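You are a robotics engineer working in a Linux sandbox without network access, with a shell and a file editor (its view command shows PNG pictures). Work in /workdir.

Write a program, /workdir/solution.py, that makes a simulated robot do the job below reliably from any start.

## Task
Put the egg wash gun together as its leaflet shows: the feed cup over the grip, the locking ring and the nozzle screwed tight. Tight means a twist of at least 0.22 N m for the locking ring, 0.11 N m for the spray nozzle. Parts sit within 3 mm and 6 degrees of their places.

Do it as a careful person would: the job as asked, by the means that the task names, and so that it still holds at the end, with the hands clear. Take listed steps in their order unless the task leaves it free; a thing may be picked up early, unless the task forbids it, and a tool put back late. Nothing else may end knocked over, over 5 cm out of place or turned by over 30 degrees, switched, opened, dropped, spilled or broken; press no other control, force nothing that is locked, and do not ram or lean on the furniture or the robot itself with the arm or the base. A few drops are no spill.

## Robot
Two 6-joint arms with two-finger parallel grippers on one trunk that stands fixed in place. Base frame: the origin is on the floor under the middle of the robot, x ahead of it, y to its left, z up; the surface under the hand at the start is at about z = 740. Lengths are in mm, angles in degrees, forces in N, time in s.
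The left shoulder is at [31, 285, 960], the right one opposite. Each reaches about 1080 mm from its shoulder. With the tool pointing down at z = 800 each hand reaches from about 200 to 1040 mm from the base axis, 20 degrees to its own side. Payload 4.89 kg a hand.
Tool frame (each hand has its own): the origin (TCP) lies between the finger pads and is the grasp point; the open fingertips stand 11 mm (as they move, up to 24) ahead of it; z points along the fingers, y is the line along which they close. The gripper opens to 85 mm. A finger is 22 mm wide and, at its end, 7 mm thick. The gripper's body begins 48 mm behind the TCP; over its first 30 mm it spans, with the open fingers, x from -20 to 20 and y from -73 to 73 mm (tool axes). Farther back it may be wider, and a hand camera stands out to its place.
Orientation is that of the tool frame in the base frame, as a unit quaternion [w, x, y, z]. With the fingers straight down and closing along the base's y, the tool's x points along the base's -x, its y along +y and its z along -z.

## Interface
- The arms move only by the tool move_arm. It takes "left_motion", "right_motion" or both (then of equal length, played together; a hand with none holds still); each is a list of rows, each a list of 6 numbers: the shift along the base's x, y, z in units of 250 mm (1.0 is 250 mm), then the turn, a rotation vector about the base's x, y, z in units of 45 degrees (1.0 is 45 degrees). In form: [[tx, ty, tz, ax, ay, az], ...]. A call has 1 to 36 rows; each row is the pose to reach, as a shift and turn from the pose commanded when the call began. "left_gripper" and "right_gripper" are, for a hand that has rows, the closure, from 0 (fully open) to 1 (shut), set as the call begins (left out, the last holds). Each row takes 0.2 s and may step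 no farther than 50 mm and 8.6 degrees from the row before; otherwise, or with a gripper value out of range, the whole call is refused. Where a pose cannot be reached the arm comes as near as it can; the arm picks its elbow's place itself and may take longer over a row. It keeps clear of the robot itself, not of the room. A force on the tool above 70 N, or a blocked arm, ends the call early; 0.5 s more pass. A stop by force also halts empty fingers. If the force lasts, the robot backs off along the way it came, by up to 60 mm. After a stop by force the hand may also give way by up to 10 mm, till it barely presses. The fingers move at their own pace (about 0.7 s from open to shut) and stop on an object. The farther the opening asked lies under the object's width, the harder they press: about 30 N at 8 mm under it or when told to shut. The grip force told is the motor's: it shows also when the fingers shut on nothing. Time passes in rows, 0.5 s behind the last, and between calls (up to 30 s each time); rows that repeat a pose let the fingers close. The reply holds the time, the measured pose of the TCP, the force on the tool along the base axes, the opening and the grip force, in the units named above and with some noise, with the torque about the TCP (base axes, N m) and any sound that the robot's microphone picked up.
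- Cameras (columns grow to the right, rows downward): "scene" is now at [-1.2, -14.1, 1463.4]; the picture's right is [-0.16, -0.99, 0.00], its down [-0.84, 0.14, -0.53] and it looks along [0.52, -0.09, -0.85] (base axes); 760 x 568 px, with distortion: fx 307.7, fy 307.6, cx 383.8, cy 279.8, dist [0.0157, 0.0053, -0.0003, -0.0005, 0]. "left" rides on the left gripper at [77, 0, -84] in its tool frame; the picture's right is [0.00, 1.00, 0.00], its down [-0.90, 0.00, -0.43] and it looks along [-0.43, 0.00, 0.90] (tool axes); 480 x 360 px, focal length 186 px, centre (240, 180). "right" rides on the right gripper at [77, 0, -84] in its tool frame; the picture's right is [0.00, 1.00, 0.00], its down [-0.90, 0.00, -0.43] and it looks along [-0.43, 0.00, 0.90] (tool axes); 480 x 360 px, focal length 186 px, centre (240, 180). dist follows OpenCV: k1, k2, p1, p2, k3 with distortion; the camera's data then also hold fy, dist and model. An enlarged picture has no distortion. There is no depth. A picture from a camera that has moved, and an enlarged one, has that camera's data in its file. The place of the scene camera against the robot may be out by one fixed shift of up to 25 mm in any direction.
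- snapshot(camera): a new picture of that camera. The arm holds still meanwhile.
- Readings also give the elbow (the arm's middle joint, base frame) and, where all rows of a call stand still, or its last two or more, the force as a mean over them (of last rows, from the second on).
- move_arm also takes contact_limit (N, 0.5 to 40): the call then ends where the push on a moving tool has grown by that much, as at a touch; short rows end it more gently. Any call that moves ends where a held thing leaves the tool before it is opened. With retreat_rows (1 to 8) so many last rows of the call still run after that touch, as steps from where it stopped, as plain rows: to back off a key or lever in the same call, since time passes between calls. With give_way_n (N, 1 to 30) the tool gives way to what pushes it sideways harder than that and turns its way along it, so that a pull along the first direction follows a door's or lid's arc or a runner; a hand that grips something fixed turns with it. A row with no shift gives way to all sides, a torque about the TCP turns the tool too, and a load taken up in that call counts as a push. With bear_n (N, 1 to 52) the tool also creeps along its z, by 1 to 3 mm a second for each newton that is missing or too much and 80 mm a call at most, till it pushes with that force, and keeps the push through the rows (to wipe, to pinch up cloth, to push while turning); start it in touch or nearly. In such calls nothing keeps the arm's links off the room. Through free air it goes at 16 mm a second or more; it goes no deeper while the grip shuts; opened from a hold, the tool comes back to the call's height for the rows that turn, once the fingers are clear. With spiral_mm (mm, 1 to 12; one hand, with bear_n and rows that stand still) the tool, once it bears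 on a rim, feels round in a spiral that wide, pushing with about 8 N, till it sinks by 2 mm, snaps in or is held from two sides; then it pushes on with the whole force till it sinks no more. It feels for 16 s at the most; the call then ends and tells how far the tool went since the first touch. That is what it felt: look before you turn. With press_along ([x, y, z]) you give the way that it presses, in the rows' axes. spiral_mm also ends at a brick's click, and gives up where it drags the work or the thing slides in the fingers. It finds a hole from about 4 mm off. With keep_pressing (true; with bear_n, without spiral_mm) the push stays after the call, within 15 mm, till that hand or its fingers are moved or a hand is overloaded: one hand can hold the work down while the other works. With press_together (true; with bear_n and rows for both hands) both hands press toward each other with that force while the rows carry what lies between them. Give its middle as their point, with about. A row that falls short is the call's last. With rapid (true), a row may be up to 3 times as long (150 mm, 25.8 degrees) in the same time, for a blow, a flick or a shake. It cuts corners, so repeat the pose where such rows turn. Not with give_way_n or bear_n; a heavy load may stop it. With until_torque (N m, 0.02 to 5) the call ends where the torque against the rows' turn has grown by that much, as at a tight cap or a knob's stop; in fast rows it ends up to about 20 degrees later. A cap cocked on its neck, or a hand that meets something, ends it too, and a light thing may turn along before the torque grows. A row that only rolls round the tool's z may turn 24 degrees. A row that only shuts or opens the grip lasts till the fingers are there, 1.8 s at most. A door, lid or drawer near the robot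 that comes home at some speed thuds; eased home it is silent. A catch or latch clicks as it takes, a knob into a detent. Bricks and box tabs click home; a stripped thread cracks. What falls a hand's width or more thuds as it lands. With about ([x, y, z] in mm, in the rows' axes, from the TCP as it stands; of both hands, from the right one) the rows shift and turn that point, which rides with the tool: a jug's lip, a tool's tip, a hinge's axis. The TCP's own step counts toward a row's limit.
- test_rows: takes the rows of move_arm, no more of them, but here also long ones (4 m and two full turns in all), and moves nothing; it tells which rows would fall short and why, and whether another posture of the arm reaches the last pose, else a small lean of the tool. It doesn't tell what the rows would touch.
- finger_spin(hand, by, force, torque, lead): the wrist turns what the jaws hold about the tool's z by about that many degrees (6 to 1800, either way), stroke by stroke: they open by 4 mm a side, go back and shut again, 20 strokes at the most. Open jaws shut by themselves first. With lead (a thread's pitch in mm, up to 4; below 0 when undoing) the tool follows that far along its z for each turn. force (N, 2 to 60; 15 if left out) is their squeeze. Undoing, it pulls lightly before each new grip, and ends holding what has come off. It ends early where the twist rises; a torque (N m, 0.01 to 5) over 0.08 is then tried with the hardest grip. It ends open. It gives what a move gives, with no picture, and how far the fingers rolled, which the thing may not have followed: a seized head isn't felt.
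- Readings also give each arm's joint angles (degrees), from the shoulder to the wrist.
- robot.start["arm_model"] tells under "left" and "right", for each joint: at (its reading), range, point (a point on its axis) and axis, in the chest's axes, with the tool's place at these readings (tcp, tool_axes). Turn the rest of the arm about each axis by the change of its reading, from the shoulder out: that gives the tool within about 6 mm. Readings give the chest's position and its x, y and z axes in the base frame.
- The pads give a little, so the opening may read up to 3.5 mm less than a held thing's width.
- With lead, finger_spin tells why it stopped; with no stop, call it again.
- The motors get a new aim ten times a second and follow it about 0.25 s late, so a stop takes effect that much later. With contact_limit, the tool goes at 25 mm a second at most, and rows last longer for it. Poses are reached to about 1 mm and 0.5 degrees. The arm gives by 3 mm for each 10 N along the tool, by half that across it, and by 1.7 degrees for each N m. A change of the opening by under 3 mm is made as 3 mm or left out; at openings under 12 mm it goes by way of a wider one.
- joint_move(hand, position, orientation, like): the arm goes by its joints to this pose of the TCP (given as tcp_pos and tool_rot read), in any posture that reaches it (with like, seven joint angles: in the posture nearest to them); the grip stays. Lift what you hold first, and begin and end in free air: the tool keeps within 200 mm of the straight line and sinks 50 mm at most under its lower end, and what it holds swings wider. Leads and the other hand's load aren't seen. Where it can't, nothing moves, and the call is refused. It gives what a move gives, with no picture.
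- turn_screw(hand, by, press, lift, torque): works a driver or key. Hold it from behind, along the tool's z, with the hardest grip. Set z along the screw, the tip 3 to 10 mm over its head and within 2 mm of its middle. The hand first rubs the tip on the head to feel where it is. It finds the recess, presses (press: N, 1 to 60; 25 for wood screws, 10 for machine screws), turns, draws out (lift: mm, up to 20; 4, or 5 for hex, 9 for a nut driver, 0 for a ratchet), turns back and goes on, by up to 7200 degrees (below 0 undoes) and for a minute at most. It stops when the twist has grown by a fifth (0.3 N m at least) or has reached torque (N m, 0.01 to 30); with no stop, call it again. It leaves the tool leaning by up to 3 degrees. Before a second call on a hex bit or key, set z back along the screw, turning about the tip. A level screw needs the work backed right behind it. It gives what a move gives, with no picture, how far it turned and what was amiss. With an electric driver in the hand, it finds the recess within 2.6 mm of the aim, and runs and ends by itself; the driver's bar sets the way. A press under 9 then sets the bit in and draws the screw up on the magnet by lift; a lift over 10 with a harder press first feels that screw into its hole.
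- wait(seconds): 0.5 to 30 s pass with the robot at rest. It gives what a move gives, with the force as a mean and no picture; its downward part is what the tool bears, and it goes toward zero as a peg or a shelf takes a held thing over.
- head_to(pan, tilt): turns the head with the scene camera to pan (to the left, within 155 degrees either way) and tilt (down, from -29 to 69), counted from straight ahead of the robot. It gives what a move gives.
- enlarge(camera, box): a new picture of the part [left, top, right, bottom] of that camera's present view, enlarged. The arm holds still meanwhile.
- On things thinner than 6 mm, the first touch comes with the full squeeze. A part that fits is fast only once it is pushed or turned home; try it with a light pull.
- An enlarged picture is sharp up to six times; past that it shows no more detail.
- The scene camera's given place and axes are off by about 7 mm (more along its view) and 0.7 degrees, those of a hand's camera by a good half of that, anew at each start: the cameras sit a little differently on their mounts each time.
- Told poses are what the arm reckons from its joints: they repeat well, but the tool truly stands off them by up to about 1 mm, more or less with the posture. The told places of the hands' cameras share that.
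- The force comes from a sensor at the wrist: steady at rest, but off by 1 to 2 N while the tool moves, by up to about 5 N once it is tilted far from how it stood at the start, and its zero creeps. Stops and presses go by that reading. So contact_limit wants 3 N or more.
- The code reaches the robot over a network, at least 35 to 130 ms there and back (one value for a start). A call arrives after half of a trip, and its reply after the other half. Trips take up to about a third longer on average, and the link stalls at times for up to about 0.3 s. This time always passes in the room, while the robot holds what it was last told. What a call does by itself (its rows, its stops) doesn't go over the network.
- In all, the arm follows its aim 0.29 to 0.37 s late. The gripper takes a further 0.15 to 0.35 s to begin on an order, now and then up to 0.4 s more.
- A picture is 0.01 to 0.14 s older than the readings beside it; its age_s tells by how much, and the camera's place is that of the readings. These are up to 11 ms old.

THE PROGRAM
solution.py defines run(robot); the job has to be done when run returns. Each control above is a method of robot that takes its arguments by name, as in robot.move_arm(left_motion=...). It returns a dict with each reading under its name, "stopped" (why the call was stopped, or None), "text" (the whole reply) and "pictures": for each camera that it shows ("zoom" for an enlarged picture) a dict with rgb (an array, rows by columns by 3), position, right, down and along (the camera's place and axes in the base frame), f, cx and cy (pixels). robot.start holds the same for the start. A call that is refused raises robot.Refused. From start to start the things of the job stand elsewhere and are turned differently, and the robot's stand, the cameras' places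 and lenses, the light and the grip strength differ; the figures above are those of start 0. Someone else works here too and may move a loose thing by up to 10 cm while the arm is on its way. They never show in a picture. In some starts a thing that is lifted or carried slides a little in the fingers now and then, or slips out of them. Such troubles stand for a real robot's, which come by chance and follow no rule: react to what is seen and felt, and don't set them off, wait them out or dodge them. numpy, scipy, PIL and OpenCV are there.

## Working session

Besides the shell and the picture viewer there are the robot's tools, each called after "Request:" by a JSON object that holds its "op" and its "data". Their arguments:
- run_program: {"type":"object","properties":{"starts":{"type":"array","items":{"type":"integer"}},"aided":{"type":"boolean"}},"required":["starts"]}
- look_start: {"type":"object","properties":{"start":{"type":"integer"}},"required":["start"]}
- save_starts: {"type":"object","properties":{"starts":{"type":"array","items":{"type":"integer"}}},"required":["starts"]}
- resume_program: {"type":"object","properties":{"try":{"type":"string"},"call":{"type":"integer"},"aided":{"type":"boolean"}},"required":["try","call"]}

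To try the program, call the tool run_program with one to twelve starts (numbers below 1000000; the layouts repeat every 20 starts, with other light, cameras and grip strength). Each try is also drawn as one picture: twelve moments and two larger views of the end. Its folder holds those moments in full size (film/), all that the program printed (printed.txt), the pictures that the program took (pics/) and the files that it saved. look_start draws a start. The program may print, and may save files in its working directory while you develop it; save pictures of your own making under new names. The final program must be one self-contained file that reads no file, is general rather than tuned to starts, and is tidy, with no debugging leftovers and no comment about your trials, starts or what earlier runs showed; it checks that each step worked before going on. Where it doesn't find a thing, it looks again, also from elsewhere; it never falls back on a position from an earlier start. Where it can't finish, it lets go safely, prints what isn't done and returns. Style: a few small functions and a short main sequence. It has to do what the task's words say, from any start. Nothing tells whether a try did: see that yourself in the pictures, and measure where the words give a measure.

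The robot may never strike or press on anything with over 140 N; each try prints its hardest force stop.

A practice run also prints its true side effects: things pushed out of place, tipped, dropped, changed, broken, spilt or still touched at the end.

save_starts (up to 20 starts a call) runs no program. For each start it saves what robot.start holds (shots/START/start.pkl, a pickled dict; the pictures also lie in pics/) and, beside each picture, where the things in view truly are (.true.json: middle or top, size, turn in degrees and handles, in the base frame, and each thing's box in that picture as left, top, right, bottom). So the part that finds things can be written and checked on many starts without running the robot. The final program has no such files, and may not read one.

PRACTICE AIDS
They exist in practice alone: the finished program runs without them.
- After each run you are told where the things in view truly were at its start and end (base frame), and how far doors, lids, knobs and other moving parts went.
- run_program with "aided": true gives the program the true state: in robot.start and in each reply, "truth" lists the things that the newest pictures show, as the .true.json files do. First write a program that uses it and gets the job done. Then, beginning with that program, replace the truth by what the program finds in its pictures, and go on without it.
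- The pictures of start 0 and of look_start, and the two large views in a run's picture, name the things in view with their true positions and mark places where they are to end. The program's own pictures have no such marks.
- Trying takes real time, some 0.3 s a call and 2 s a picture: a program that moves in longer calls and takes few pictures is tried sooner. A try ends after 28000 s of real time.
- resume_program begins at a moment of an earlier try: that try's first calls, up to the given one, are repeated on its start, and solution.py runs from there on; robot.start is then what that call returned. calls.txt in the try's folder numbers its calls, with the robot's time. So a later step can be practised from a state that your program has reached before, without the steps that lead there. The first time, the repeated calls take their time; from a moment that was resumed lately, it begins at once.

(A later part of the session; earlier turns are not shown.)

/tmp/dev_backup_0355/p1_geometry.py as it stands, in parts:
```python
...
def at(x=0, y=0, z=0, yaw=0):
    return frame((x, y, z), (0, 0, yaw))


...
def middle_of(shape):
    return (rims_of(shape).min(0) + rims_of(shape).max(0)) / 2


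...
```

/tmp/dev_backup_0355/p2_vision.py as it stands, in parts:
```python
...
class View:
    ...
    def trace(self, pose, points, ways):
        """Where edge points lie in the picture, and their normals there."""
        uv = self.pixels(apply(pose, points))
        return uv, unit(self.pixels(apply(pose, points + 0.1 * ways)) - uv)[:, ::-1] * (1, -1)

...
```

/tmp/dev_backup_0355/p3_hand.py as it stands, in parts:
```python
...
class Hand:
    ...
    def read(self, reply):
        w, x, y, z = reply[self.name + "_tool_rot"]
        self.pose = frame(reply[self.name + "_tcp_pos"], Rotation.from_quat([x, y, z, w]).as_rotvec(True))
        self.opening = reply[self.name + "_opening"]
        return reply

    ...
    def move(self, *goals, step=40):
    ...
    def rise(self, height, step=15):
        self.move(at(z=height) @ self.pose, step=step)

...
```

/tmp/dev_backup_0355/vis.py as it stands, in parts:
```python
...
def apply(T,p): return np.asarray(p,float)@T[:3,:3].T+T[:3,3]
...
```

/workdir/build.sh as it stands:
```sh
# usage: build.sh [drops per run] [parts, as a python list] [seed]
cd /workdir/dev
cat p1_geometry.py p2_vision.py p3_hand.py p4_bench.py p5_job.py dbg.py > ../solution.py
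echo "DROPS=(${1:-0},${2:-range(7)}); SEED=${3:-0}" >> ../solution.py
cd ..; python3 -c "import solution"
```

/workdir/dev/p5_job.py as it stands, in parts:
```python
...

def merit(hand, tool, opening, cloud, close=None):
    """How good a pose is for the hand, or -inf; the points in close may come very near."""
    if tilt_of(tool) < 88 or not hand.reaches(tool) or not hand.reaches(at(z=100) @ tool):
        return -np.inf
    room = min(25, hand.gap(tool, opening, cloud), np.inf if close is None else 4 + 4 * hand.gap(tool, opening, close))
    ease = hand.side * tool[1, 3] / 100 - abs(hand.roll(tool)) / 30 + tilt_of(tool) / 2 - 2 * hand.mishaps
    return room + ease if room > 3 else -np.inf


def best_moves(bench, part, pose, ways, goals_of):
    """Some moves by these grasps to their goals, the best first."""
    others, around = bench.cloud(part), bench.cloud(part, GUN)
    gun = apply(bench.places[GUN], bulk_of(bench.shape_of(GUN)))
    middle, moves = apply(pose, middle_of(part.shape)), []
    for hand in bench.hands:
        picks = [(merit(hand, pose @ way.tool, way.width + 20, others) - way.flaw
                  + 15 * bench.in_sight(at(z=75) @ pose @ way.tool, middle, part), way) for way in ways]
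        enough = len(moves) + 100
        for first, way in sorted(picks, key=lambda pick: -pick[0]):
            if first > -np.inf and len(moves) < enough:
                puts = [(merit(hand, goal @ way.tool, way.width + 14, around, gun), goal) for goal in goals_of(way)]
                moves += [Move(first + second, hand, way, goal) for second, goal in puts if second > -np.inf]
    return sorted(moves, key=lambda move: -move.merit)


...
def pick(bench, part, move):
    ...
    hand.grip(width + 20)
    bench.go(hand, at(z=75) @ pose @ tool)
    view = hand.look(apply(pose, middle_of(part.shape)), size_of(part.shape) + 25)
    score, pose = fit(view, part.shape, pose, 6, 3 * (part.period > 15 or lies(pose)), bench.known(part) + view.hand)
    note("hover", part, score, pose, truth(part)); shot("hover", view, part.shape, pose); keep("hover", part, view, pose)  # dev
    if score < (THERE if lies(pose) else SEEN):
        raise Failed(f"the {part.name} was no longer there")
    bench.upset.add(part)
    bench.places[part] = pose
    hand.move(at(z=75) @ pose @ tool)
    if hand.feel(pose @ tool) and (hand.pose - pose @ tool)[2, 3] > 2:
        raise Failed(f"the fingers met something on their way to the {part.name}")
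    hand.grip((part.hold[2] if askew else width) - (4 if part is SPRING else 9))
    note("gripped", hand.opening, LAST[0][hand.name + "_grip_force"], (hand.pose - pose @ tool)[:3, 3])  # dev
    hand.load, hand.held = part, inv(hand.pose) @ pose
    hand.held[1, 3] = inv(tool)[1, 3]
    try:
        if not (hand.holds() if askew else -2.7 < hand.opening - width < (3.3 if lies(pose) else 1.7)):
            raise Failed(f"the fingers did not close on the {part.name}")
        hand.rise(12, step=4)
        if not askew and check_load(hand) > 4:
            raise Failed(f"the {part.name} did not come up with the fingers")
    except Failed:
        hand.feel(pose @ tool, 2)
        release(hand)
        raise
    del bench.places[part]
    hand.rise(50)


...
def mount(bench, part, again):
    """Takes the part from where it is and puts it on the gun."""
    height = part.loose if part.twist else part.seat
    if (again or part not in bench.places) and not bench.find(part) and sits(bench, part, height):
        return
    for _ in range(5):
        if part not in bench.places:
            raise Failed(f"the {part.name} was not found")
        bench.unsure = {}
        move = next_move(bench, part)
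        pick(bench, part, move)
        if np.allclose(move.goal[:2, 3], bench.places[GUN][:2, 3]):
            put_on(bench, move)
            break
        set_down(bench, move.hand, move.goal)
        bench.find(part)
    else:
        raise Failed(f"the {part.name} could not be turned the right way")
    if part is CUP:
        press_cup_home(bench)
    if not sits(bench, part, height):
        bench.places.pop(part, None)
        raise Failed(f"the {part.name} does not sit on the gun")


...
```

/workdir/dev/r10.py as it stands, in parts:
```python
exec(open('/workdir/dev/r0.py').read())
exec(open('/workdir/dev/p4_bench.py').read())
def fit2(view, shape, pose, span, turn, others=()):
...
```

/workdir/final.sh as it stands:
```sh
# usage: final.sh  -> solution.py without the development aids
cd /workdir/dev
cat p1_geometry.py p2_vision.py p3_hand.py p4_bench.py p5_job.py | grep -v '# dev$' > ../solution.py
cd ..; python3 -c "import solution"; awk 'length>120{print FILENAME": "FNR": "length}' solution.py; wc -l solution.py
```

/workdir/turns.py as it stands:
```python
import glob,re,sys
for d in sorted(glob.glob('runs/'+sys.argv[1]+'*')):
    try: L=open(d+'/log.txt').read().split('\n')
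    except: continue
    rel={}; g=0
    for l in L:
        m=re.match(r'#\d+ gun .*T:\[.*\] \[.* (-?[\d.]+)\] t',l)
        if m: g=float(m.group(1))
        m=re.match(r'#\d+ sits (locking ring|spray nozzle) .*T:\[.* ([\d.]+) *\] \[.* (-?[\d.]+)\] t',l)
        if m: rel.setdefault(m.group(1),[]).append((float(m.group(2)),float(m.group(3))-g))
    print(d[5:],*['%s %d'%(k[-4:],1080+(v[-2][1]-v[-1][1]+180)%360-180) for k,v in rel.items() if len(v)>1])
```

```bash
cd /workdir; python3 - <<'EOF'
s=open('dev/p5_job.py').read()
old='''    middle, moves = apply(pose, middle_of(part.shape)), []
    for hand in bench.hands:
'''
new='''    middle, moves = apply(pose, middle_of(part.shape)), []
    ways = [way for way in ways if sum(same_grasp(pose @ way.tool, tool) for tool in bench.misgrasps) < 2]
    for hand in bench.hands:
'''
assert old in s; s=s.replace(old,new)
old='''def merit(hand, tool'''
new='''def same_grasp(tool, other):
    """Whether the fingers stand about alike at these two poses."""
    return norm((tool - other)[:3, 3]) < 8 and np.trace(np.abs(inv(tool) @ other)) > 3.9


def merit(hand, tool'''
assert old in s; s=s.replace(old,new)
old='''    bench.places[part] = pose
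    hand.move(at(z=75) @ pose @ tool)
'''
new='''    bench.places[part] = pose
    bench.misgrasps.append(pose @ tool)  # until the part is up
    hand.move(at(z=75) @ pose @ tool)
'''
assert old in s; s=s.replace(old,new)
old='''    del bench.places[part]
    hand.rise(50)
'''
new='''    del bench.places[part], bench.misgrasps[-1]
    hand.rise(50)
'''
assert old in s; s=s.replace(old,new)
open('dev/p5_job.py','w').write(s)
s=open('dev/p4_bench.py').read()
old='''was not found

    def shape_of'''
new='''was not found
        self.misgrasps = []  # the tool's poses in grasps that failed

    def shape_of'''
assert old in s; s=s.replace(old,new)
open('dev/p4_bench.py','w').write(s)
EOF
sh build.sh
```

```text
(no output)
```

Request:
{"op": "run_program", "data": {"starts": [213,214,215,216,217,218,219,220,221,222], "aided": true}}

```text
start 213: the program ran to its end; ended at 1019 s after 309 calls; force stops 0; side effects: none; picture: runs/086_start213/film.png
truly, at the start (base frame, mm): spray gun body middle [561.0, 34.0, 786.0], turned 112.0 degrees; gun piston middle [436.0, 43.0, 766.0], turned 47.0 degrees; piston spring middle [553.0, 307.0, 750.0], turned -131.0 degrees; pump barrel middle [371.0, 219.0, 776.0], turned 54.0 degrees; feed cup middle [419.0, -208.0, 765.0], turned 116.0 degrees; swirl valve middle [586.0, 181.0, 748.0], turned 42.0 degrees; locking ring middle [466.0, 232.0, 751.0], turned -39.0 degrees; spray nozzle middle [387.0, -35.0, 754.0], turned 2.0 degrees; leaflet middle [788.0, 104.0, 873.0], turned -93.0 degrees
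truly, at the end (base frame, mm): spray gun body middle [558.0, 31.0, 786.0], turned 114.0 degrees; gun piston middle [583.0, -24.0, 832.0], turned 44.0 degrees; piston spring middle [583.0, -23.0, 821.0], turned -158.0 degrees; pump barrel middle [582.0, -24.0, 853.0], turned 54.0 degrees; feed cup middle [564.0, 17.0, 863.0], turned 114.0 degrees; swirl valve middle [583.0, -24.0, 893.0], turned -11.0 degrees; locking ring middle [583.0, -24.0, 830.0], turned -76.0 degrees; spray nozzle middle [582.0, -24.0, 896.0], turned -125.0 degrees; cube tin middle [615.0, -602.0, 767.0], turned -90.0 degrees

start 214: the program ran to its end; ended at 1146 s after 338 calls; force stops 0; side effects: none; picture: runs/086_start214/film.png
truly, at the start (base frame, mm): spray gun body middle [396.0, 12.0, 786.0], turned 166.0 degrees; gun piston middle [391.0, 259.0, 766.0], turned -11.0 degrees; piston spring middle [663.0, 219.0, 750.0], turned -139.0 degrees; pump barrel middle [361.0, 165.0, 776.0], turned 123.0 degrees; feed cup middle [460.0, -154.0, 765.0], turned 46.0 degrees; swirl valve middle [339.0, -204.0, 748.0], turned -76.0 degrees; locking ring middle [551.0, 166.0, 751.0], turned -56.0 degrees; spray nozzle middle [547.0, 0.0, 754.0], turned -168.0 degrees; leaflet middle [744.0, -81.0, 873.0], turned -79.0 degrees
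truly, at the end (base frame, mm): spray gun body middle [394.0, 7.0, 786.0], turned 169.0 degrees; piston spring middle [453.0, -4.0, 821.0], turned -175.0 degrees; feed cup middle [409.0, 4.0, 863.0], turned 169.0 degrees; locking ring middle [453.0, -4.0, 830.0], turned -85.0 degrees; spray nozzle middle [453.0, -4.0, 896.0], turned 128.0 degrees; cube tin middle [615.0, -652.0, 767.0], turned -90.0 degrees; cube tin middle [615.0, -560.0, 767.0], turned -90.0 degrees

start 215: the program ran to its end; ended at 1067 s after 316 calls; force stops 0; side effects: none; picture: runs/086_start215/film.png
truly, at the start (base frame, mm): spray gun body middle [684.0, -6.0, 786.0], turned -82.0 degrees; gun piston middle [434.0, 34.0, 766.0], turned -49.0 degrees; piston spring middle [715.0, 132.0, 750.0], turned -167.0 degrees; pump barrel middle [601.0, 220.0, 776.0], turned 125.0 degrees; feed cup middle [558.0, -258.0, 765.0], turned -166.0 degrees; swirl valve middle [498.0, 12.0, 748.0], turned -28.0 degrees; locking ring middle [436.0, -24.0, 751.0], turned 97.0 degrees; spray nozzle middle [599.0, 70.0, 754.0], turned -161.0 degrees; leaflet middle [865.0, 29.0, 873.0], turned -88.0 degrees
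truly, at the end (base frame, mm): spray gun body middle [699.0, 4.0, 786.0], turned -72.0 degrees; piston spring middle [680.0, 61.0, 821.0], turned -80.0 degrees; pump barrel middle [680.0, 61.0, 853.0], turned 168.0 degrees; feed cup middle [693.0, 18.0, 863.0], turned -72.0 degrees; swirl valve middle [680.0, 61.0, 893.0], turned -10.0 degrees; locking ring middle [680.0, 61.0, 830.0], turned 75.0 degrees; spray nozzle middle [680.0, 61.0, 896.0], turned 57.0 degrees

start 216: the program ran to its end; ended at 1036 s after 325 calls; force stops 0; side effects: none; picture: runs/086_start216/film.png
truly, at the start (base frame, mm): spray gun body middle [371.0, 92.0, 786.0], turned -179.0 degrees; gun piston middle [475.0, 3.0, 766.0], turned -98.0 degrees; piston spring middle [380.0, -132.0, 750.0], turned -167.0 degrees; pump barrel middle [561.0, 160.0, 776.0], turned 142.0 degrees; feed cup middle [362.0, -334.0, 765.0], turned 62.0 degrees; swirl valve middle [255.0, -56.0, 748.0], turned 105.0 degrees; locking ring middle [284.0, 193.0, 751.0], turned -136.0 degrees; spray nozzle middle [548.0, 25.0, 754.0], turned -65.0 degrees; leaflet middle [735.0, -31.0, 873.0], turned -82.0 degrees
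truly, at the end (base frame, mm): spray gun body middle [370.0, 95.0, 786.0], turned 179.0 degrees; gun piston middle [430.0, 95.0, 832.0], turned -83.0 degrees; piston spring middle [430.0, 94.0, 821.0], turned -151.0 degrees; pump barrel middle [429.0, 94.0, 853.0], turned 120.0 degrees; feed cup middle [385.0, 95.0, 863.0], turned 180.0 degrees; locking ring middle [430.0, 95.0, 830.0], turned -140.0 degrees; spray nozzle middle [429.0, 94.0, 896.0], turned 44.0 degrees; cube tin middle [565.0, -652.0, 767.0], turned -90.0 degrees; cube tin middle [565.0, -560.0, 767.0], turned -90.0 degrees; frozen plain dough roll middle [545.0, -775.0, 764.0], turned -90.0 degrees

start 217: the program ran to its end; ended at 1067 s after 337 calls; force stops 0; side effects: none; picture: runs/086_start217/film.png
truly, at the start (base frame, mm): spray gun body middle [629.0, 94.0, 786.0], turned -89.0 degrees; gun piston middle [420.0, 239.0, 766.0], turned 70.0 degrees; piston spring middle [558.0, 81.0, 750.0], turned -164.0 degrees; pump barrel middle [563.0, 333.0, 776.0], turned 40.0 degrees; feed cup middle [594.0, -98.0, 765.0], turned 54.0 degrees; swirl valve middle [433.0, 44.0, 748.0], turned -1.0 degrees; locking ring middle [716.0, 186.0, 751.0], turned 13.0 degrees; spray nozzle middle [781.0, 341.0, 754.0], turned 27.0 degrees; cube tin middle [715.0, -460.0, 767.0], turned -90.0 degrees; leaflet middle [888.0, 27.0, 873.0], turned -97.0 degrees
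truly, at the end (base frame, mm): spray gun body middle [651.0, 144.0, 786.0], turned -90.0 degrees; gun piston middle [651.0, 204.0, 832.0], turned 59.0 degrees; piston spring middle [651.0, 204.0, 821.0], turned -152.0 degrees; pump barrel middle [651.0, 204.0, 853.0], turned 30.0 degrees; feed cup middle [651.0, 159.0, 863.0], turned -90.0 degrees; swirl valve middle [650.0, 204.0, 893.0], turned 28.0 degrees; locking ring middle [651.0, 204.0, 830.0], turned -1.0 degrees; spray nozzle middle [651.0, 204.0, 896.0], turned 150.0 degrees

start 218: the program ran to its end; ended at 1157 s after 354 calls; force stops 0; side effects: none; picture: runs/086_start218/film.png
truly, at the start (base frame, mm): spray gun body middle [702.0, -62.0, 786.0], turned -54.0 degrees; gun piston middle [556.0, 241.0, 766.0], turned -46.0 degrees; piston spring middle [573.0, 115.0, 750.0], turned 149.0 degrees; pump barrel middle [425.0, 9.0, 776.0], turned -74.0 degrees; feed cup middle [527.0, -85.0, 765.0], turned -73.0 degrees; swirl valve middle [586.0, 203.0, 748.0], turned -44.0 degrees; locking ring middle [648.0, 128.0, 751.0], turned 89.0 degrees; spray nozzle middle [404.0, 151.0, 754.0], turned 9.0 degrees; leaflet middle [913.0, 122.0, 873.0], turned -38.0 degrees
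truly, at the end (base frame, mm): spray gun body middle [700.0, -63.0, 786.0], turned -56.0 degrees; gun piston middle [666.0, -13.0, 832.0], turned -42.0 degrees; piston spring middle [666.0, -13.0, 821.0], turned 138.0 degrees; pump barrel middle [666.0, -13.0, 853.0], turned -56.0 degrees; feed cup middle [691.0, -50.0, 863.0], turned -56.0 degrees; swirl valve middle [666.0, -13.0, 893.0], turned -70.0 degrees; locking ring middle [666.0, -13.0, 830.0], turned 33.0 degrees; spray nozzle middle [666.0, -13.0, 896.0], turned 165.0 degrees

start 219: the program ran to its end; ended at 1014 s after 303 calls; force stops 0; side effects: none; picture: runs/086_start219/film.png
truly, at the start (base frame, mm): spray gun body middle [591.0, 99.0, 786.0], turned -100.0 degrees; gun piston middle [458.0, 128.0, 766.0], turned -11.0 degrees; piston spring middle [630.0, 260.0, 750.0], turned 80.0 degrees; pump barrel middle [480.0, -46.0, 776.0], turned -147.0 degrees; feed cup middle [489.0, -139.0, 765.0], turned -160.0 degrees; swirl valve middle [676.0, 256.0, 748.0], turned 13.0 degrees; locking ring middle [454.0, 71.0, 751.0], turned -81.0 degrees; spray nozzle middle [542.0, 349.0, 754.0], turned -145.0 degrees; leaflet middle [843.0, 148.0, 873.0], turned -103.0 degrees
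truly, at the end (base frame, mm): spray gun body middle [580.0, 104.0, 786.0], turned -112.0 degrees; gun piston middle [603.0, 159.0, 832.0], turned 56.0 degrees; piston spring middle [603.0, 159.0, 821.0], turned 15.0 degrees; pump barrel middle [603.0, 159.0, 853.0], turned -112.0 degrees; feed cup middle [587.0, 118.0, 863.0], turned -112.0 degrees; swirl valve middle [603.0, 159.0, 893.0], turned -9.0 degrees; locking ring middle [603.0, 159.0, 830.0], turned -92.0 degrees; spray nozzle middle [603.0, 159.0, 896.0], turned 70.0 degrees

start 220: the program ran to its end; ended at 1010 s after 307 calls; force stops 0; side effects: none; picture: runs/086_start220/film.png
truly, at the start (base frame, mm): spray gun body middle [525.0, -2.0, 786.0], turned -35.0 degrees; gun piston middle [364.0, 196.0, 766.0], turned -56.0 degrees; piston spring middle [545.0, -281.0, 750.0], turned -166.0 degrees; pump barrel middle [380.0, -41.0, 776.0], turned -70.0 degrees; feed cup middle [302.0, -53.0, 765.0], turned 84.0 degrees; swirl valve middle [408.0, 223.0, 748.0], turned 9.0 degrees; locking ring middle [484.0, -165.0, 751.0], turned -179.0 degrees; spray nozzle middle [392.0, 114.0, 754.0], turned -101.0 degrees; cube tin middle [615.0, -610.0, 767.0], turned -90.0 degrees; cube tin middle [715.0, -610.0, 767.0], turned -90.0 degrees; cube tin middle [615.0, -702.0, 767.0], turned -90.0 degrees; cube tin middle [715.0, -702.0, 767.0], turned -90.0 degrees; leaflet middle [801.0, -113.0, 873.0], turned -82.0 degrees
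truly, at the end (base frame, mm): spray gun body middle [524.0, 1.0, 786.0], turned -35.0 degrees; gun piston middle [476.0, 36.0, 832.0], turned -90.0 degrees; piston spring middle [476.0, 36.0, 821.0], turned -131.0 degrees; pump barrel middle [476.0, 36.0, 853.0], turned -36.0 degrees; feed cup middle [512.0, 10.0, 863.0], turned -35.0 degrees; swirl valve middle [475.0, 36.0, 893.0], turned -12.0 degrees; locking ring middle [475.0, 35.0, 830.0], turned -171.0 degrees; spray nozzle middle [476.0, 36.0, 896.0], turned 117.0 degrees; cube tin middle [615.0, -610.0, 767.0], turned -90.0 degrees; cube tin middle [615.0, -702.0, 767.0], turned -90.0 degrees

start 221: the program ran to its end; ended at 996 s after 311 calls; force stops 0; side effects: none; picture: runs/086_start221/film.png
truly, at the start (base frame, mm): spray gun body middle [521.0, -51.0, 786.0], turned 10.0 degrees; gun piston middle [354.0, 16.0, 766.0], turned -113.0 degrees; piston spring middle [613.0, 77.0, 750.0], turned 24.0 degrees; pump barrel middle [564.0, 165.0, 776.0], turned 26.0 degrees; feed cup middle [429.0, -250.0, 765.0], turned 10.0 degrees; swirl valve middle [378.0, 216.0, 748.0], turned -27.0 degrees; locking ring middle [413.0, 108.0, 751.0], turned -115.0 degrees; spray nozzle middle [533.0, 104.0, 754.0], turned 22.0 degrees; leaflet middle [788.0, -9.0, 873.0], turned -86.0 degrees; cube tin middle [615.0, -510.0, 767.0], turned -90.0 degrees; cube tin middle [715.0, -510.0, 767.0], turned -90.0 degrees; cube tin middle [615.0, -602.0, 767.0], turned -90.0 degrees; cube tin middle [715.0, -602.0, 767.0], turned -90.0 degrees
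truly, at the end (base frame, mm): spray gun body middle [521.0, -58.0, 786.0], turned 6.0 degrees; piston spring middle [461.0, -64.0, 821.0], turned 24.0 degrees; pump barrel middle [461.0, -64.0, 853.0], turned -54.0 degrees; feed cup middle [506.0, -59.0, 863.0], turned 6.0 degrees; locking ring middle [461.0, -64.0, 830.0], turned -138.0 degrees; spray nozzle middle [461.0, -64.0, 896.0], turned 134.0 degrees; frozen plain dough roll middle [595.0, -725.0, 764.0], turned -90.0 degrees; cube tin middle [615.0, -602.0, 767.0], turned -90.0 degrees

start 222: the program ran to its end; ended at 1038 s after 316 calls; force stops 0; side effects: none; picture: runs/086_start222/film.png
truly, at the start (base frame, mm): spray gun body middle [620.0, -38.0, 786.0], turned -61.0 degrees; gun piston middle [725.0, -99.0, 766.0], turned -100.0 degrees; piston spring middle [492.0, -165.0, 750.0], turned -62.0 degrees; pump barrel middle [582.0, 145.0, 776.0], turned 70.0 degrees; feed cup middle [684.0, -242.0, 765.0], turned 96.0 degrees; swirl valve middle [541.0, -182.0, 748.0], turned -82.0 degrees; locking ring middle [472.0, -58.0, 751.0], turned -146.0 degrees; spray nozzle middle [673.0, 179.0, 754.0], turned 160.0 degrees; leaflet middle [888.0, 2.0, 873.0], turned -96.0 degrees
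truly, at the end (base frame, mm): spray gun body middle [624.0, -36.0, 786.0], turned -57.0 degrees; gun piston middle [591.0, 14.0, 832.0], turned -82.0 degrees; piston spring middle [591.0, 14.0, 821.0], turned -35.0 degrees; pump barrel middle [591.0, 14.0, 853.0], turned 63.0 degrees; feed cup middle [615.0, -24.0, 863.0], turned -57.0 degrees; swirl valve middle [591.0, 14.0, 893.0], turned -66.0 degrees; locking ring middle [591.0, 14.0, 830.0], turned -165.0 degrees; spray nozzle middle [591.0, 14.0, 896.0], turned -74.0 degrees
```

```bash
cd /workdir; python3 turns.py 086 | tr '\n' ';'; echo; grep FAILED runs/086*/log.txt | sed 's/.*start//; s/.log.txt//' | cut -c1-110; sh final.sh; grep -n "note(\|shot(\|keep(\|truth\|sys\.\|Spy\|open(\|pickle\|LAST" solution.py; python3 -m pyflakes solution.py 2>&1 | head; sed -n '/^def tighten/,$p' solution.py
```

```text
086_start213 ring 1098 zzle 1080;086_start214 ring 1097 zzle 1079;086_start215 ring 1097 zzle 1080;086_start216 ring 1099 zzle 1079;086_start217 ring 1093 zzle 1080;086_start218 ring 1096 zzle 1080;086_start219 ring 1100 zzle 1080;086_start220 ring 1096 zzle 1080;086_start221 ring 1097 zzle 1080;086_start222 ring 1098 zzle 1081;
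217:#122 FAILED the gun was not seen where it had been
218:#262 FAILED the fingers did not close on the swirl valve
1285 solution.py
python3.13: No module named pyflakes
def tighten(hand, twist):
    """Turns on slowly until it feels more than this twist, and then a little further; tells whether it did."""
    def turn(angle, torque):
        poses = [hand.pose @ at(yaw=step + 1) for step in range(angle)]
        stopped = hand.play(poses, bear_n=5, press_along=[0, 0, -1], until_torque=torque)  # the push holds the gun
        return "torque grew" in str(stopped)

    hand.grip(0)
    tight = turn(20, 1.35 * twist)
    turn(18, 3.2 * twist)
    hand.grip(hand.opening + 16)
    return tight


def screw(bench, part):
    """Runs the part down its thread until it is snug, and tightens it."""
    def snug(angle):
        reply = bench.robot.finger_spin(hand=hand.name, by=angle, force=25, torque=0.12, lead=part.pitch)
        return hand.read(reply)["stopped"]

    hand, (_, z, width) = bench.busy, part.hold
    tool = hand.rolled(apply(bench.places[GUN], (0, 0, part.loose + z + fingertips(width))))
    reach_round(bench, part, tool, width)
    tight = any(snug(angle) and tighten(hand, part.twist) for angle in (900, 900, 360))
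    hand.rise(70)
    if not (tight and sits(bench, part, part.seat)):
        raise Failed(f"the {part.name} did not come tight")


def let_go(bench):
    """Puts what the hand still holds down on a free spot."""
    hand = bench.busy
    if hand.load and hand.holds():
        spot = bench.free_spot(hand.load)
        set_down(bench, hand, settled(hand.load, hand.rolled((*spot, TABLE)) @ hand.held, spot))
    hand.load = None
    hand.grip(60)


def recover(bench):
    """After a step that went wrong: lifts the hand, looks for the gun again, and frees the hand."""
    hand = bench.busy
    hand.mishaps += 1
    if hand.pose[2, 3] < HIGH - 60:
        hand.rise(60, step=8)
    if not hand.holds():
        let_go(bench)
    bench.find_gun()
    let_go(bench)


def mount(bench, part, again):
    """Takes the part from where it is and puts it on the gun."""
    height = part.loose if part.twist else part.seat
    if (again or part not in bench.places) and not bench.find(part) and sits(bench, part, height):
        return
    for _ in range(5):
        if part not in bench.places:
            raise Failed(f"the {part.name} was not found")
        bench.unsure = {}
        move = next_move(bench, part)
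        pick(bench, part, move)
        if np.allclose(move.goal[:2, 3], bench.places[GUN][:2, 3]):
            put_on(bench, move)
            break
        set_down(bench, move.hand, move.goal)
        bench.find(part)
    else:
        raise Failed(f"the {part.name} could not be turned the right way")
    if part is CUP:
        press_cup_home(bench)
    if not sits(bench, part, height):
        bench.places.pop(part, None)
        raise Failed(f"the {part.name} does not sit on the gun")


def fasten(bench, part):
    """Puts the part on the gun, and screws it tight if it has a thread."""
    attempt(lambda again: mount(bench, part, again), 10, lambda: recover(bench))
    if part.twist:
        attempt(lambda again: screw(bench, part), 3, lambda: recover(bench))
    bench.built[part] = part.seat
    if part is RING:  # the gun may have turned along, and the cup needs its yaw
        bench.find_gun()


def run(robot):
    bench = Bench(robot)
    try:
        bench.survey()
        for part in PARTS:
            fasten(bench, part)
    except (Failed, robot.Refused) as error:
        print(f"Not done ({error}):", ", ".join(part.name for part in PARTS if part not in bench.built))
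        with suppress(Failed):
            let_go(bench)
    for hand in bench.hands:
        with suppress(Failed):
            bench.park(hand)
```

```bash
cd /workdir; cp solution.py final_v2.py; md5sum solution.py
```

```text
0eef56bd3e04a4d5e416c9e0b242d121  solution.py
```

Request:
{"op": "run_program", "data": {"starts": [223,224,225,226,227,228,229,230,231,232]}}

```text
start 223: the program ran to its end; ended at 1092 s after 339 calls; force stops 0; side effects: none; picture: runs/087_start223/film.png
truly, at the start (base frame, mm): spray gun body middle [577.0, -196.0, 786.0], turned 152.0 degrees; gun piston middle [606.0, 102.0, 766.0], turned 6.0 degrees; piston spring middle [625.0, 167.0, 750.0], turned -180.0 degrees; pump barrel middle [640.0, -19.0, 776.0], turned -37.0 degrees; feed cup middle [398.0, -183.0, 765.0], turned -63.0 degrees; swirl valve middle [571.0, 133.0, 748.0], turned -91.0 degrees; locking ring middle [501.0, 24.0, 751.0], turned -29.0 degrees; spray nozzle middle [381.0, -334.0, 754.0], turned 85.0 degrees; leaflet middle [823.0, -156.0, 873.0], turned -84.0 degrees; cube tin middle [665.0, -610.0, 767.0], turned -90.0 degrees; cube tin middle [765.0, -610.0, 767.0], turned -90.0 degrees
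truly, at the end (base frame, mm): spray gun body middle [550.0, -270.0, 786.0], turned 144.0 degrees; gun piston middle [599.0, -305.0, 832.0], turned 21.0 degrees; piston spring middle [599.0, -305.0, 821.0], turned 136.0 degrees; pump barrel middle [599.0, -304.0, 853.0], turned -95.0 degrees; feed cup middle [562.0, -279.0, 863.0], turned 145.0 degrees; swirl valve middle [599.0, -305.0, 893.0], turned -123.0 degrees; locking ring middle [599.0, -305.0, 830.0], turned -79.0 degrees; spray nozzle middle [599.0, -304.0, 896.0], turned 176.0 degrees

start 224: the program ran to its end; ended at 1226 s after 383 calls; force stops 0; side effects: none; picture: runs/087_start224/film.png
truly, at the start (base frame, mm): spray gun body middle [509.0, 61.0, 786.0], turned 86.0 degrees; gun piston middle [436.0, 22.0, 766.0], turned -30.0 degrees; piston spring middle [442.0, -44.0, 750.0], turned -173.0 degrees; pump barrel middle [395.0, 152.0, 776.0], turned -59.0 degrees; feed cup middle [463.0, -160.0, 765.0], turned -7.0 degrees; swirl valve middle [304.0, 50.0, 748.0], turned -100.0 degrees; locking ring middle [586.0, 257.0, 751.0], turned -31.0 degrees; spray nozzle middle [609.0, 174.0, 754.0], turned 17.0 degrees; leaflet middle [791.0, 23.0, 873.0], turned -96.0 degrees
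truly, at the end (base frame, mm): spray gun body middle [502.0, 57.0, 786.0], turned 88.0 degrees; gun piston middle [499.0, -3.0, 832.0], turned -59.0 degrees; piston spring middle [500.0, -2.0, 821.0], turned -179.0 degrees; pump barrel middle [499.0, -3.0, 853.0], turned -32.0 degrees; feed cup middle [501.0, 42.0, 863.0], turned 88.0 degrees; locking ring middle [500.0, -3.0, 830.0], turned -48.0 degrees; spray nozzle middle [499.0, -3.0, 896.0], turned 75.0 degrees; cube tin middle [615.0, -602.0, 767.0], turned -90.0 degrees

start 225: the program ran to its end; ended at 1019 s after 317 calls; force stops 0; side effects: none; picture: runs/087_start225/film.png
truly, at the start (base frame, mm): spray gun body middle [688.0, -20.0, 786.0], turned -50.0 degrees; gun piston middle [537.0, -19.0, 766.0], turned 180.0 degrees; piston spring middle [432.0, -16.0, 750.0], turned 115.0 degrees; pump barrel middle [515.0, 34.0, 776.0], turned -179.0 degrees; feed cup middle [592.0, -148.0, 765.0], turned 22.0 degrees; swirl valve middle [458.0, 275.0, 748.0], turned 127.0 degrees; locking ring middle [415.0, 100.0, 751.0], turned 104.0 degrees; spray nozzle middle [475.0, 235.0, 754.0], turned 51.0 degrees; leaflet middle [713.0, 263.0, 873.0], turned -39.0 degrees
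truly, at the end (base frame, mm): spray gun body middle [683.0, -21.0, 786.0], turned -54.0 degrees; gun piston middle [648.0, 28.0, 832.0], turned -144.0 degrees; piston spring middle [648.0, 28.0, 821.0], turned 100.0 degrees; pump barrel middle [648.0, 28.0, 853.0], turned -174.0 degrees; feed cup middle [674.0, -9.0, 863.0], turned -54.0 degrees; swirl valve middle [648.0, 27.0, 893.0], turned 178.0 degrees; locking ring middle [648.0, 28.0, 830.0], turned 91.0 degrees; spray nozzle middle [648.0, 28.0, 896.0], turned 155.0 degrees

start 226: the program ran to its end; ended at 1101 s after 338 calls; force stops 0; side effects: none; picture: runs/087_start226/film.png
truly, at the start (base frame, mm): spray gun body middle [421.0, 9.0, 786.0], turned 121.0 degrees; gun piston middle [269.0, -67.0, 766.0], turned 163.0 degrees; piston spring middle [304.0, 10.0, 750.0], turned -32.0 degrees; pump barrel middle [478.0, 222.0, 776.0], turned -142.0 degrees; feed cup middle [405.0, -314.0, 765.0], turned 82.0 degrees; swirl valve middle [312.0, 158.0, 748.0], turned 94.0 degrees; locking ring middle [549.0, 112.0, 751.0], turned -104.0 degrees; spray nozzle middle [513.0, -222.0, 754.0], turned -123.0 degrees; leaflet middle [750.0, 9.0, 873.0], turned -103.0 degrees; cube tin middle [665.0, -560.0, 767.0], turned -90.0 degrees; cube tin middle [565.0, -560.0, 767.0], turned -90.0 degrees; cube tin middle [665.0, -652.0, 767.0], turned -90.0 degrees; cube tin middle [565.0, -652.0, 767.0], turned -90.0 degrees
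truly, at the end (base frame, mm): spray gun body middle [419.0, 8.0, 786.0], turned 121.0 degrees; pump barrel middle [450.0, -43.0, 853.0], turned -179.0 degrees; feed cup middle [427.0, -5.0, 863.0], turned 121.0 degrees; locking ring middle [450.0, -43.0, 830.0], turned -143.0 degrees; spray nozzle middle [450.0, -43.0, 896.0], turned -15.0 degrees; cube tin middle [565.0, -652.0, 767.0], turned -90.0 degrees; cube tin middle [565.0, -560.0, 767.0], turned -90.0 degrees; frozen plain dough roll middle [545.0, -775.0, 764.0], turned -90.0 degrees

start 227: the program ran to its end; ended at 1210 s after 375 calls; force stops 0; side effects: none; picture: runs/087_start227/film.png
truly, at the start (base frame, mm): spray gun body middle [563.0, -122.0, 786.0], turned -103.0 degrees; gun piston middle [572.0, 136.0, 766.0], turned 24.0 degrees; piston spring middle [658.0, 134.0, 750.0], turned -137.0 degrees; pump barrel middle [369.0, -10.0, 776.0], turned 123.0 degrees; feed cup middle [406.0, -219.0, 765.0], turned 72.0 degrees; swirl valve middle [456.0, -55.0, 748.0], turned 98.0 degrees; locking ring middle [411.0, 92.0, 751.0], turned 36.0 degrees; spray nozzle middle [505.0, 97.0, 754.0], turned 61.0 degrees; leaflet middle [797.0, 11.0, 873.0], turned -92.0 degrees; cube tin middle [615.0, -610.0, 767.0], turned -90.0 degrees; cube tin middle [715.0, -610.0, 767.0], turned -90.0 degrees
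truly, at the end (base frame, mm): spray gun body middle [568.0, -122.0, 786.0], turned -102.0 degrees; gun piston middle [581.0, -64.0, 832.0], turned 14.0 degrees; piston spring middle [581.0, -64.0, 821.0], turned -175.0 degrees; pump barrel middle [581.0, -64.0, 853.0], turned 138.0 degrees; feed cup middle [571.0, -107.0, 863.0], turned -102.0 degrees; swirl valve middle [581.0, -64.0, 893.0], turned 116.0 degrees; locking ring middle [581.0, -64.0, 830.0], turned 29.0 degrees; spray nozzle middle [581.0, -64.0, 896.0], turned 138.0 degrees; cube tin middle [615.0, -610.0, 767.0], turned -90.0 degrees; cube tin middle [615.0, -702.0, 767.0], turned -90.0 degrees

start 228: the program ran to its end; ended at 1006 s after 313 calls; force stops 0; side effects: none; picture: runs/087_start228/film.png
truly, at the start (base frame, mm): spray gun body middle [576.0, -19.0, 786.0], turned 59.0 degrees; gun piston middle [402.0, 96.0, 766.0], turned 16.0 degrees; piston spring middle [448.0, 102.0, 750.0], turned -178.0 degrees; pump barrel middle [455.0, 157.0, 776.0], turned 168.0 degrees; feed cup middle [410.0, -107.0, 765.0], turned -28.0 degrees; swirl valve middle [476.0, -186.0, 748.0], turned -169.0 degrees; locking ring middle [695.0, 248.0, 751.0], turned -74.0 degrees; spray nozzle middle [607.0, 139.0, 754.0], turned -176.0 degrees; leaflet middle [810.0, -81.0, 873.0], turned -102.0 degrees
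truly, at the end (base frame, mm): spray gun body middle [581.0, -24.0, 786.0], turned 52.0 degrees; gun piston middle [545.0, -71.0, 832.0], turned -26.0 degrees; piston spring middle [545.0, -71.0, 821.0], turned 130.0 degrees; pump barrel middle [545.0, -71.0, 853.0], turned 173.0 degrees; feed cup middle [572.0, -36.0, 863.0], turned 52.0 degrees; swirl valve middle [544.0, -71.0, 893.0], turned -161.0 degrees; locking ring middle [545.0, -71.0, 830.0], turned -132.0 degrees; spray nozzle middle [545.0, -71.0, 896.0], turned 27.0 degrees

start 229: the program ran to its end; ended at 1098 s after 341 calls; force stops 0; side effects: none; picture: runs/087_start229/film.png
truly, at the start (base frame, mm): spray gun body middle [549.0, 19.0, 786.0], turned -97.0 degrees; gun piston middle [361.0, 158.0, 766.0], turned 119.0 degrees; piston spring middle [461.0, 63.0, 750.0], turned -14.0 degrees; pump barrel middle [369.0, 104.0, 776.0], turned 99.0 degrees; feed cup middle [390.0, -250.0, 765.0], turned 13.0 degrees; swirl valve middle [446.0, 5.0, 748.0], turned 42.0 degrees; locking ring middle [412.0, -115.0, 751.0], turned 75.0 degrees; spray nozzle middle [544.0, 170.0, 754.0], turned -142.0 degrees; leaflet middle [795.0, -49.0, 873.0], turned -103.0 degrees; cube tin middle [615.0, -610.0, 767.0], turned -90.0 degrees; cube tin middle [715.0, -610.0, 767.0], turned -90.0 degrees
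truly, at the end (base frame, mm): spray gun body middle [550.0, 19.0, 786.0], turned -97.0 degrees; gun piston middle [558.0, 79.0, 832.0], turned 172.0 degrees; piston spring middle [557.0, 78.0, 821.0], turned -22.0 degrees; pump barrel middle [558.0, 79.0, 853.0], turned 143.0 degrees; feed cup middle [552.0, 35.0, 863.0], turned -97.0 degrees; swirl valve middle [558.0, 79.0, 893.0], turned 19.0 degrees; locking ring middle [557.0, 79.0, 830.0], turned 62.0 degrees; spray nozzle middle [558.0, 79.0, 896.0], turned 157.0 degrees; cube tin middle [615.0, -610.0, 767.0], turned -90.0 degrees; cube tin middle [615.0, -702.0, 767.0], turned -90.0 degrees

start 230: the program ran to its end; ended at 1274 s after 387 calls; force stops 0; side effects: none; picture: runs/087_start230/film.png
truly, at the start (base frame, mm): spray gun body middle [485.0, -15.0, 786.0], turned -90.0 degrees; gun piston middle [272.0, 24.0, 766.0], turned -37.0 degrees; piston spring middle [580.0, 25.0, 750.0], turned 35.0 degrees; pump barrel middle [366.0, 208.0, 776.0], turned 119.0 degrees; feed cup middle [502.0, -182.0, 765.0], turned -156.0 degrees; swirl valve middle [612.0, 211.0, 748.0], turned 136.0 degrees; locking ring middle [370.0, 123.0, 751.0], turned 52.0 degrees; spray nozzle middle [392.0, 26.0, 754.0], turned -72.0 degrees; leaflet middle [748.0, 4.0, 873.0], turned -93.0 degrees
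truly, at the end (base frame, mm): spray gun body middle [483.0, -15.0, 786.0], turned -92.0 degrees; piston spring middle [485.0, 45.0, 821.0], turned 169.0 degrees; pump barrel middle [485.0, 45.0, 853.0], turned 148.0 degrees; feed cup middle [484.0, 1.0, 863.0], turned -92.0 degrees; locking ring middle [485.0, 45.0, 830.0], turned 10.0 degrees; spray nozzle middle [485.0, 45.0, 896.0], turned 121.0 degrees; cube tin middle [565.0, -652.0, 767.0], turned -90.0 degrees; cube tin middle [565.0, -560.0, 767.0], turned -90.0 degrees; frozen plain dough roll middle [545.0, -775.0, 764.0], turned -90.0 degrees

start 231: the program ran to its end; ended at 1301 s after 397 calls; force stops 0; side effects: none; picture: runs/087_start231/film.png
truly, at the start (base frame, mm): spray gun body middle [488.0, 150.0, 786.0], turned 178.0 degrees; gun piston middle [385.0, 231.0, 766.0], turned 142.0 degrees; piston spring middle [438.0, 9.0, 750.0], turned -141.0 degrees; pump barrel middle [474.0, 318.0, 776.0], turned 80.0 degrees; feed cup middle [375.0, -190.0, 765.0], turned 82.0 degrees; swirl valve middle [492.0, 17.0, 748.0], turned 113.0 degrees; locking ring middle [536.0, 292.0, 751.0], turned -93.0 degrees; spray nozzle middle [448.0, 79.0, 754.0], turned -175.0 degrees; leaflet middle [792.0, 8.0, 873.0], turned -84.0 degrees; cube tin middle [615.0, -510.0, 767.0], turned -90.0 degrees
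truly, at the end (base frame, mm): spray gun body middle [486.0, 155.0, 786.0], turned 169.0 degrees; gun piston middle [545.0, 144.0, 832.0], turned 178.0 degrees; piston spring middle [545.0, 144.0, 821.0], turned 159.0 degrees; pump barrel middle [545.0, 144.0, 853.0], turned 50.0 degrees; feed cup middle [501.0, 152.0, 863.0], turned 170.0 degrees; swirl valve middle [545.0, 144.0, 893.0], turned 117.0 degrees; locking ring middle [545.0, 144.0, 830.0], turned -140.0 degrees; spray nozzle middle [545.0, 144.0, 896.0], turned 139.0 degrees; frozen plain dough roll middle [595.0, -725.0, 764.0], turned -90.0 degrees; cube tin middle [615.0, -602.0, 767.0], turned -90.0 degrees

start 232: the program ran to its end; ended at 1155 s after 359 calls; force stops 0; side effects: none; picture: runs/087_start232/film.png
truly, at the start (base frame, mm): spray gun body middle [557.0, -135.0, 786.0], turned -106.0 degrees; gun piston middle [551.0, 21.0, 766.0], turned 114.0 degrees; piston spring middle [387.0, 106.0, 750.0], turned 104.0 degrees; pump barrel middle [379.0, -7.0, 776.0], turned 92.0 degrees; feed cup middle [539.0, -338.0, 765.0], turned -61.0 degrees; swirl valve middle [445.0, -143.0, 748.0], turned 154.0 degrees; locking ring middle [499.0, 115.0, 751.0], turned 124.0 degrees; spray nozzle middle [441.0, 252.0, 754.0], turned -3.0 degrees; cube tin middle [665.0, -560.0, 767.0], turned -90.0 degrees; leaflet middle [822.0, -10.0, 873.0], turned -107.0 degrees; cube tin middle [765.0, -560.0, 767.0], turned -90.0 degrees; cube tin middle [665.0, -652.0, 767.0], turned -90.0 degrees; cube tin middle [765.0, -652.0, 767.0], turned -90.0 degrees
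truly, at the end (base frame, mm): spray gun body middle [574.0, -133.0, 786.0], turned -97.0 degrees; gun piston middle [581.0, -73.0, 832.0], turned 70.0 degrees; piston spring middle [581.0, -74.0, 821.0], turned 55.0 degrees; pump barrel middle [581.0, -74.0, 853.0], turned 83.0 degrees; feed cup middle [575.0, -118.0, 863.0], turned -97.0 degrees; swirl valve middle [581.0, -74.0, 893.0], turned -154.0 degrees; locking ring middle [581.0, -74.0, 830.0], turned 84.0 degrees; spray nozzle middle [581.0, -74.0, 896.0], turned 120.0 degrees
```

```bash
cd /workdir; cat gunpics.py; cat strip.py; ls runs/087_start224; ls runs/087_start224/pics | tail -5; for d in runs/087*; do echo "$d printed: $(cat $d/printed.txt 2>/dev/null | wc -c)"; done
```

```text
import sys,glob,json,cv2,numpy as np
# usage: gunpics.py rundir:x,y ...  -> crops round the gun's axis from the program's close pictures, in time order
rows=[]
for a in sys.argv[1:]:
    d,xy=a.split(':'); p=np.r_[list(map(float,xy.split(','))),860]; ims=[]
    fs=sorted(glob.glob(f'runs/{d}/pics/*_zoom.png'),key=lambda f:int(f.split('/')[-1].split('_')[0]))
    for f in fs[44:]:
        j=json.load(open(f[:-3]+'json')); q=np.array([j['right'],j['down'],j['along']])@(p-j['position'])
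        F=j.get('f',j.get('fx')); im=cv2.imread(f)
        if not 60<q[2]<290: continue
        uv=q[:2]/q[2]*F+(j['cx'],j['cy']); s=F/q[2]
        if abs(uv-np.array(im.shape[1::-1])/2).max()>110 or not 2<s<4.2: continue
        c=cv2.resize(cv2.getRectSubPix(im,(int(100*s),)*2,tuple(map(float,uv))),(125,125),interpolation=cv2.INTER_AREA)
        cv2.putText(c,f.split('/')[-1][:3],(2,10),0,0.35,(0,255,255),1); ims.append(c)
    print(d,len(ims)); ims=ims[-20:]; ims+=[ims[0]*0]*(20-len(ims)); rows+=[np.hstack(ims[:10]),np.hstack(ims[10:])]
cv2.imwrite('m.png',np.vstack(rows))
import sys,glob,cv2,numpy as np
# usage: strip.py rundir first last -> small copies of the program's pictures
d,a,b=sys.argv[1],int(sys.argv[2]),int(sys.argv[3])
fs=[f for f in sorted(glob.glob(f'runs/{d}/pics/*_zoom.png'),key=lambda f:int(f.split('/')[-1].split('_')[0]))][a:b]
ims=[]
for f in fs:
    c=cv2.resize(cv2.imread(f),(128,96),interpolation=cv2.INTER_AREA); cv2.putText(c,f.split('/')[-1][:3],(2,10),0,0.35,(0,255,255),1); ims.append(c)
ims+=[ims[0]*0]*(-len(ims)%11)
cv2.imwrite(sys.argv[4],np.vstack([np.hstack(ims[i:i+11]) for i in range(0,len(ims),11)]))
calls.txt
film
film.png
pics
printed.txt
solution.py
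415_zoom.png
421_zoom.json
421_zoom.png
434_zoom.json
434_zoom.png
runs/087_start223 printed: 0
runs/087_start224 printed: 0
runs/087_start225 printed: 0
runs/087_start226 printed: 0
runs/087_start227 printed: 0
runs/087_start228 printed: 0
runs/087_start229 printed: 0
runs/087_start230 printed: 0
runs/087_start231 printed: 0
runs/087_start232 printed: 0
```

```bash
cd /workdir && md5sum solution.py final_v2.py && ls runs | tail -15 && cat gunpics.py && cat strip.py
```

```text
0eef56bd3e04a4d5e416c9e0b242d121  solution.py
0eef56bd3e04a4d5e416c9e0b242d121  final_v2.py
086_start218
086_start219
086_start220
086_start221
086_start222
087_start223
087_start224
087_start225
087_start226
087_start227
087_start228
087_start229
087_start230
087_start231
087_start232
import sys,glob,json,cv2,numpy as np
# usage: gunpics.py rundir:x,y ...  -> crops round the gun's axis from the program's close pictures, in time order
rows=[]
for a in sys.argv[1:]:
    d,xy=a.split(':'); p=np.r_[list(map(float,xy.split(','))),860]; ims=[]
    fs=sorted(glob.glob(f'runs/{d}/pics/*_zoom.png'),key=lambda f:int(f.split('/')[-1].split('_')[0]))
    for f in fs[44:]:
        j=json.load(open(f[:-3]+'json')); q=np.array([j['right'],j['down'],j['along']])@(p-j['position'])
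        F=j.get('f',j.get('fx')); im=cv2.imread(f)
        if not 60<q[2]<290: continue
        uv=q[:2]/q[2]*F+(j['cx'],j['cy']); s=F/q[2]
        if abs(uv-np.array(im.shape[1::-1])/2).max()>110 or not 2<s<4.2: continue
        c=cv2.resize(cv2.getRectSubPix(im,(int(100*s),)*2,tuple(map(float,uv))),(125,125),interpolation=cv2.INTER_AREA)
        cv2.putText(c,f.split('/')[-1][:3],(2,10),0,0.35,(0,255,255),1); ims.append(c)
    print(d,len(ims)); ims=ims[-20:]; ims+=[ims[0]*0]*(20-len(ims)); rows+=[np.hstack(ims[:10]),np.hstack(ims[10:])]
cv2.imwrite('m.png',np.vstack(rows))
import sys,glob,cv2,numpy as np
# usage: strip.py rundir first last -> small copies of the program's pictures
d,a,b=sys.argv[1],int(sys.argv[2]),int(sys.argv[3])
fs=[f for f in sorted(glob.glob(f'runs/{d}/pics/*_zoom.png'),key=lambda f:int(f.split('/')[-1].split('_')[0]))][a:b]
ims=[]
for f in fs:
    c=cv2.resize(cv2.imread(f),(128,96),interpolation=cv2.INTER_AREA); cv2.putText(c,f.split('/')[-1][:3],(2,10),0,0.35,(0,255,255),1); ims.append(c)
ims+=[ims[0]*0]*(-len(ims)%11)
cv2.imwrite(sys.argv[4],np.vstack([np.hstack(ims[i:i+11]) for i in range(0,len(ims),11)]))
```

```bash
cd /workdir && python3 gunpics.py 087_start224:499,-3 087_start226:450,-43 087_start230:485,45; ls runs/087_start224; cat solution.py | sed -n 1,60p
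```

```text
087_start224 16
087_start226 21
087_start230 20
calls.txt
film
film.png
pics
printed.txt
solution.py
"""Puts the egg wash gun together: piston, spring, barrel, ring, cup, valve, nozzle.

Lengths are in mm, angles in degrees, and poses are 4 x 4 matrices in the base frame.
Things are found and measured by fitting the edges of simple solid models to the pictures.
"""
from collections import Counter, namedtuple
from contextlib import suppress
from functools import lru_cache
from itertools import permutations

import cv2
import numpy as np
from numpy.linalg import inv, norm
from scipy.optimize import least_squares
from scipy.spatial.transform import Rotation

TABLE = 740.0


# ---------------------------------------------------------------- poses and shapes

def frame(shift=(0, 0, 0), turn=(0, 0, 0)):
    pose = np.eye(4)
    pose[:3, :3] = Rotation.from_rotvec(turn, degrees=True).as_matrix()
    pose[:3, 3] = shift
    return pose


def at(x=0, y=0, z=0, yaw=0):
    return frame((x, y, z), (0, 0, yaw))


def apply(pose, points):
    return np.asarray(points, float) @ pose[:3, :3].T + pose[:3, 3]


def unit(v):
    return v / np.maximum(norm(v, axis=-1, keepdims=True), 1e-9)


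def wrap(angle):
    return (angle + 180) % 360 - 180


def bearing(v):
    return np.degrees(np.arctan2(v[1], v[0]))


def turn_of(pose):
    return Rotation.from_matrix(pose[:3, :3]).as_rotvec(degrees=True)


def pitched(angle):
    return frame(turn=(0, angle, 0))


def spun(pose, point, yaw):
    """The pose turned about the upright through the point."""
    return at(*point, yaw) @ frame(-point) @ pose
```

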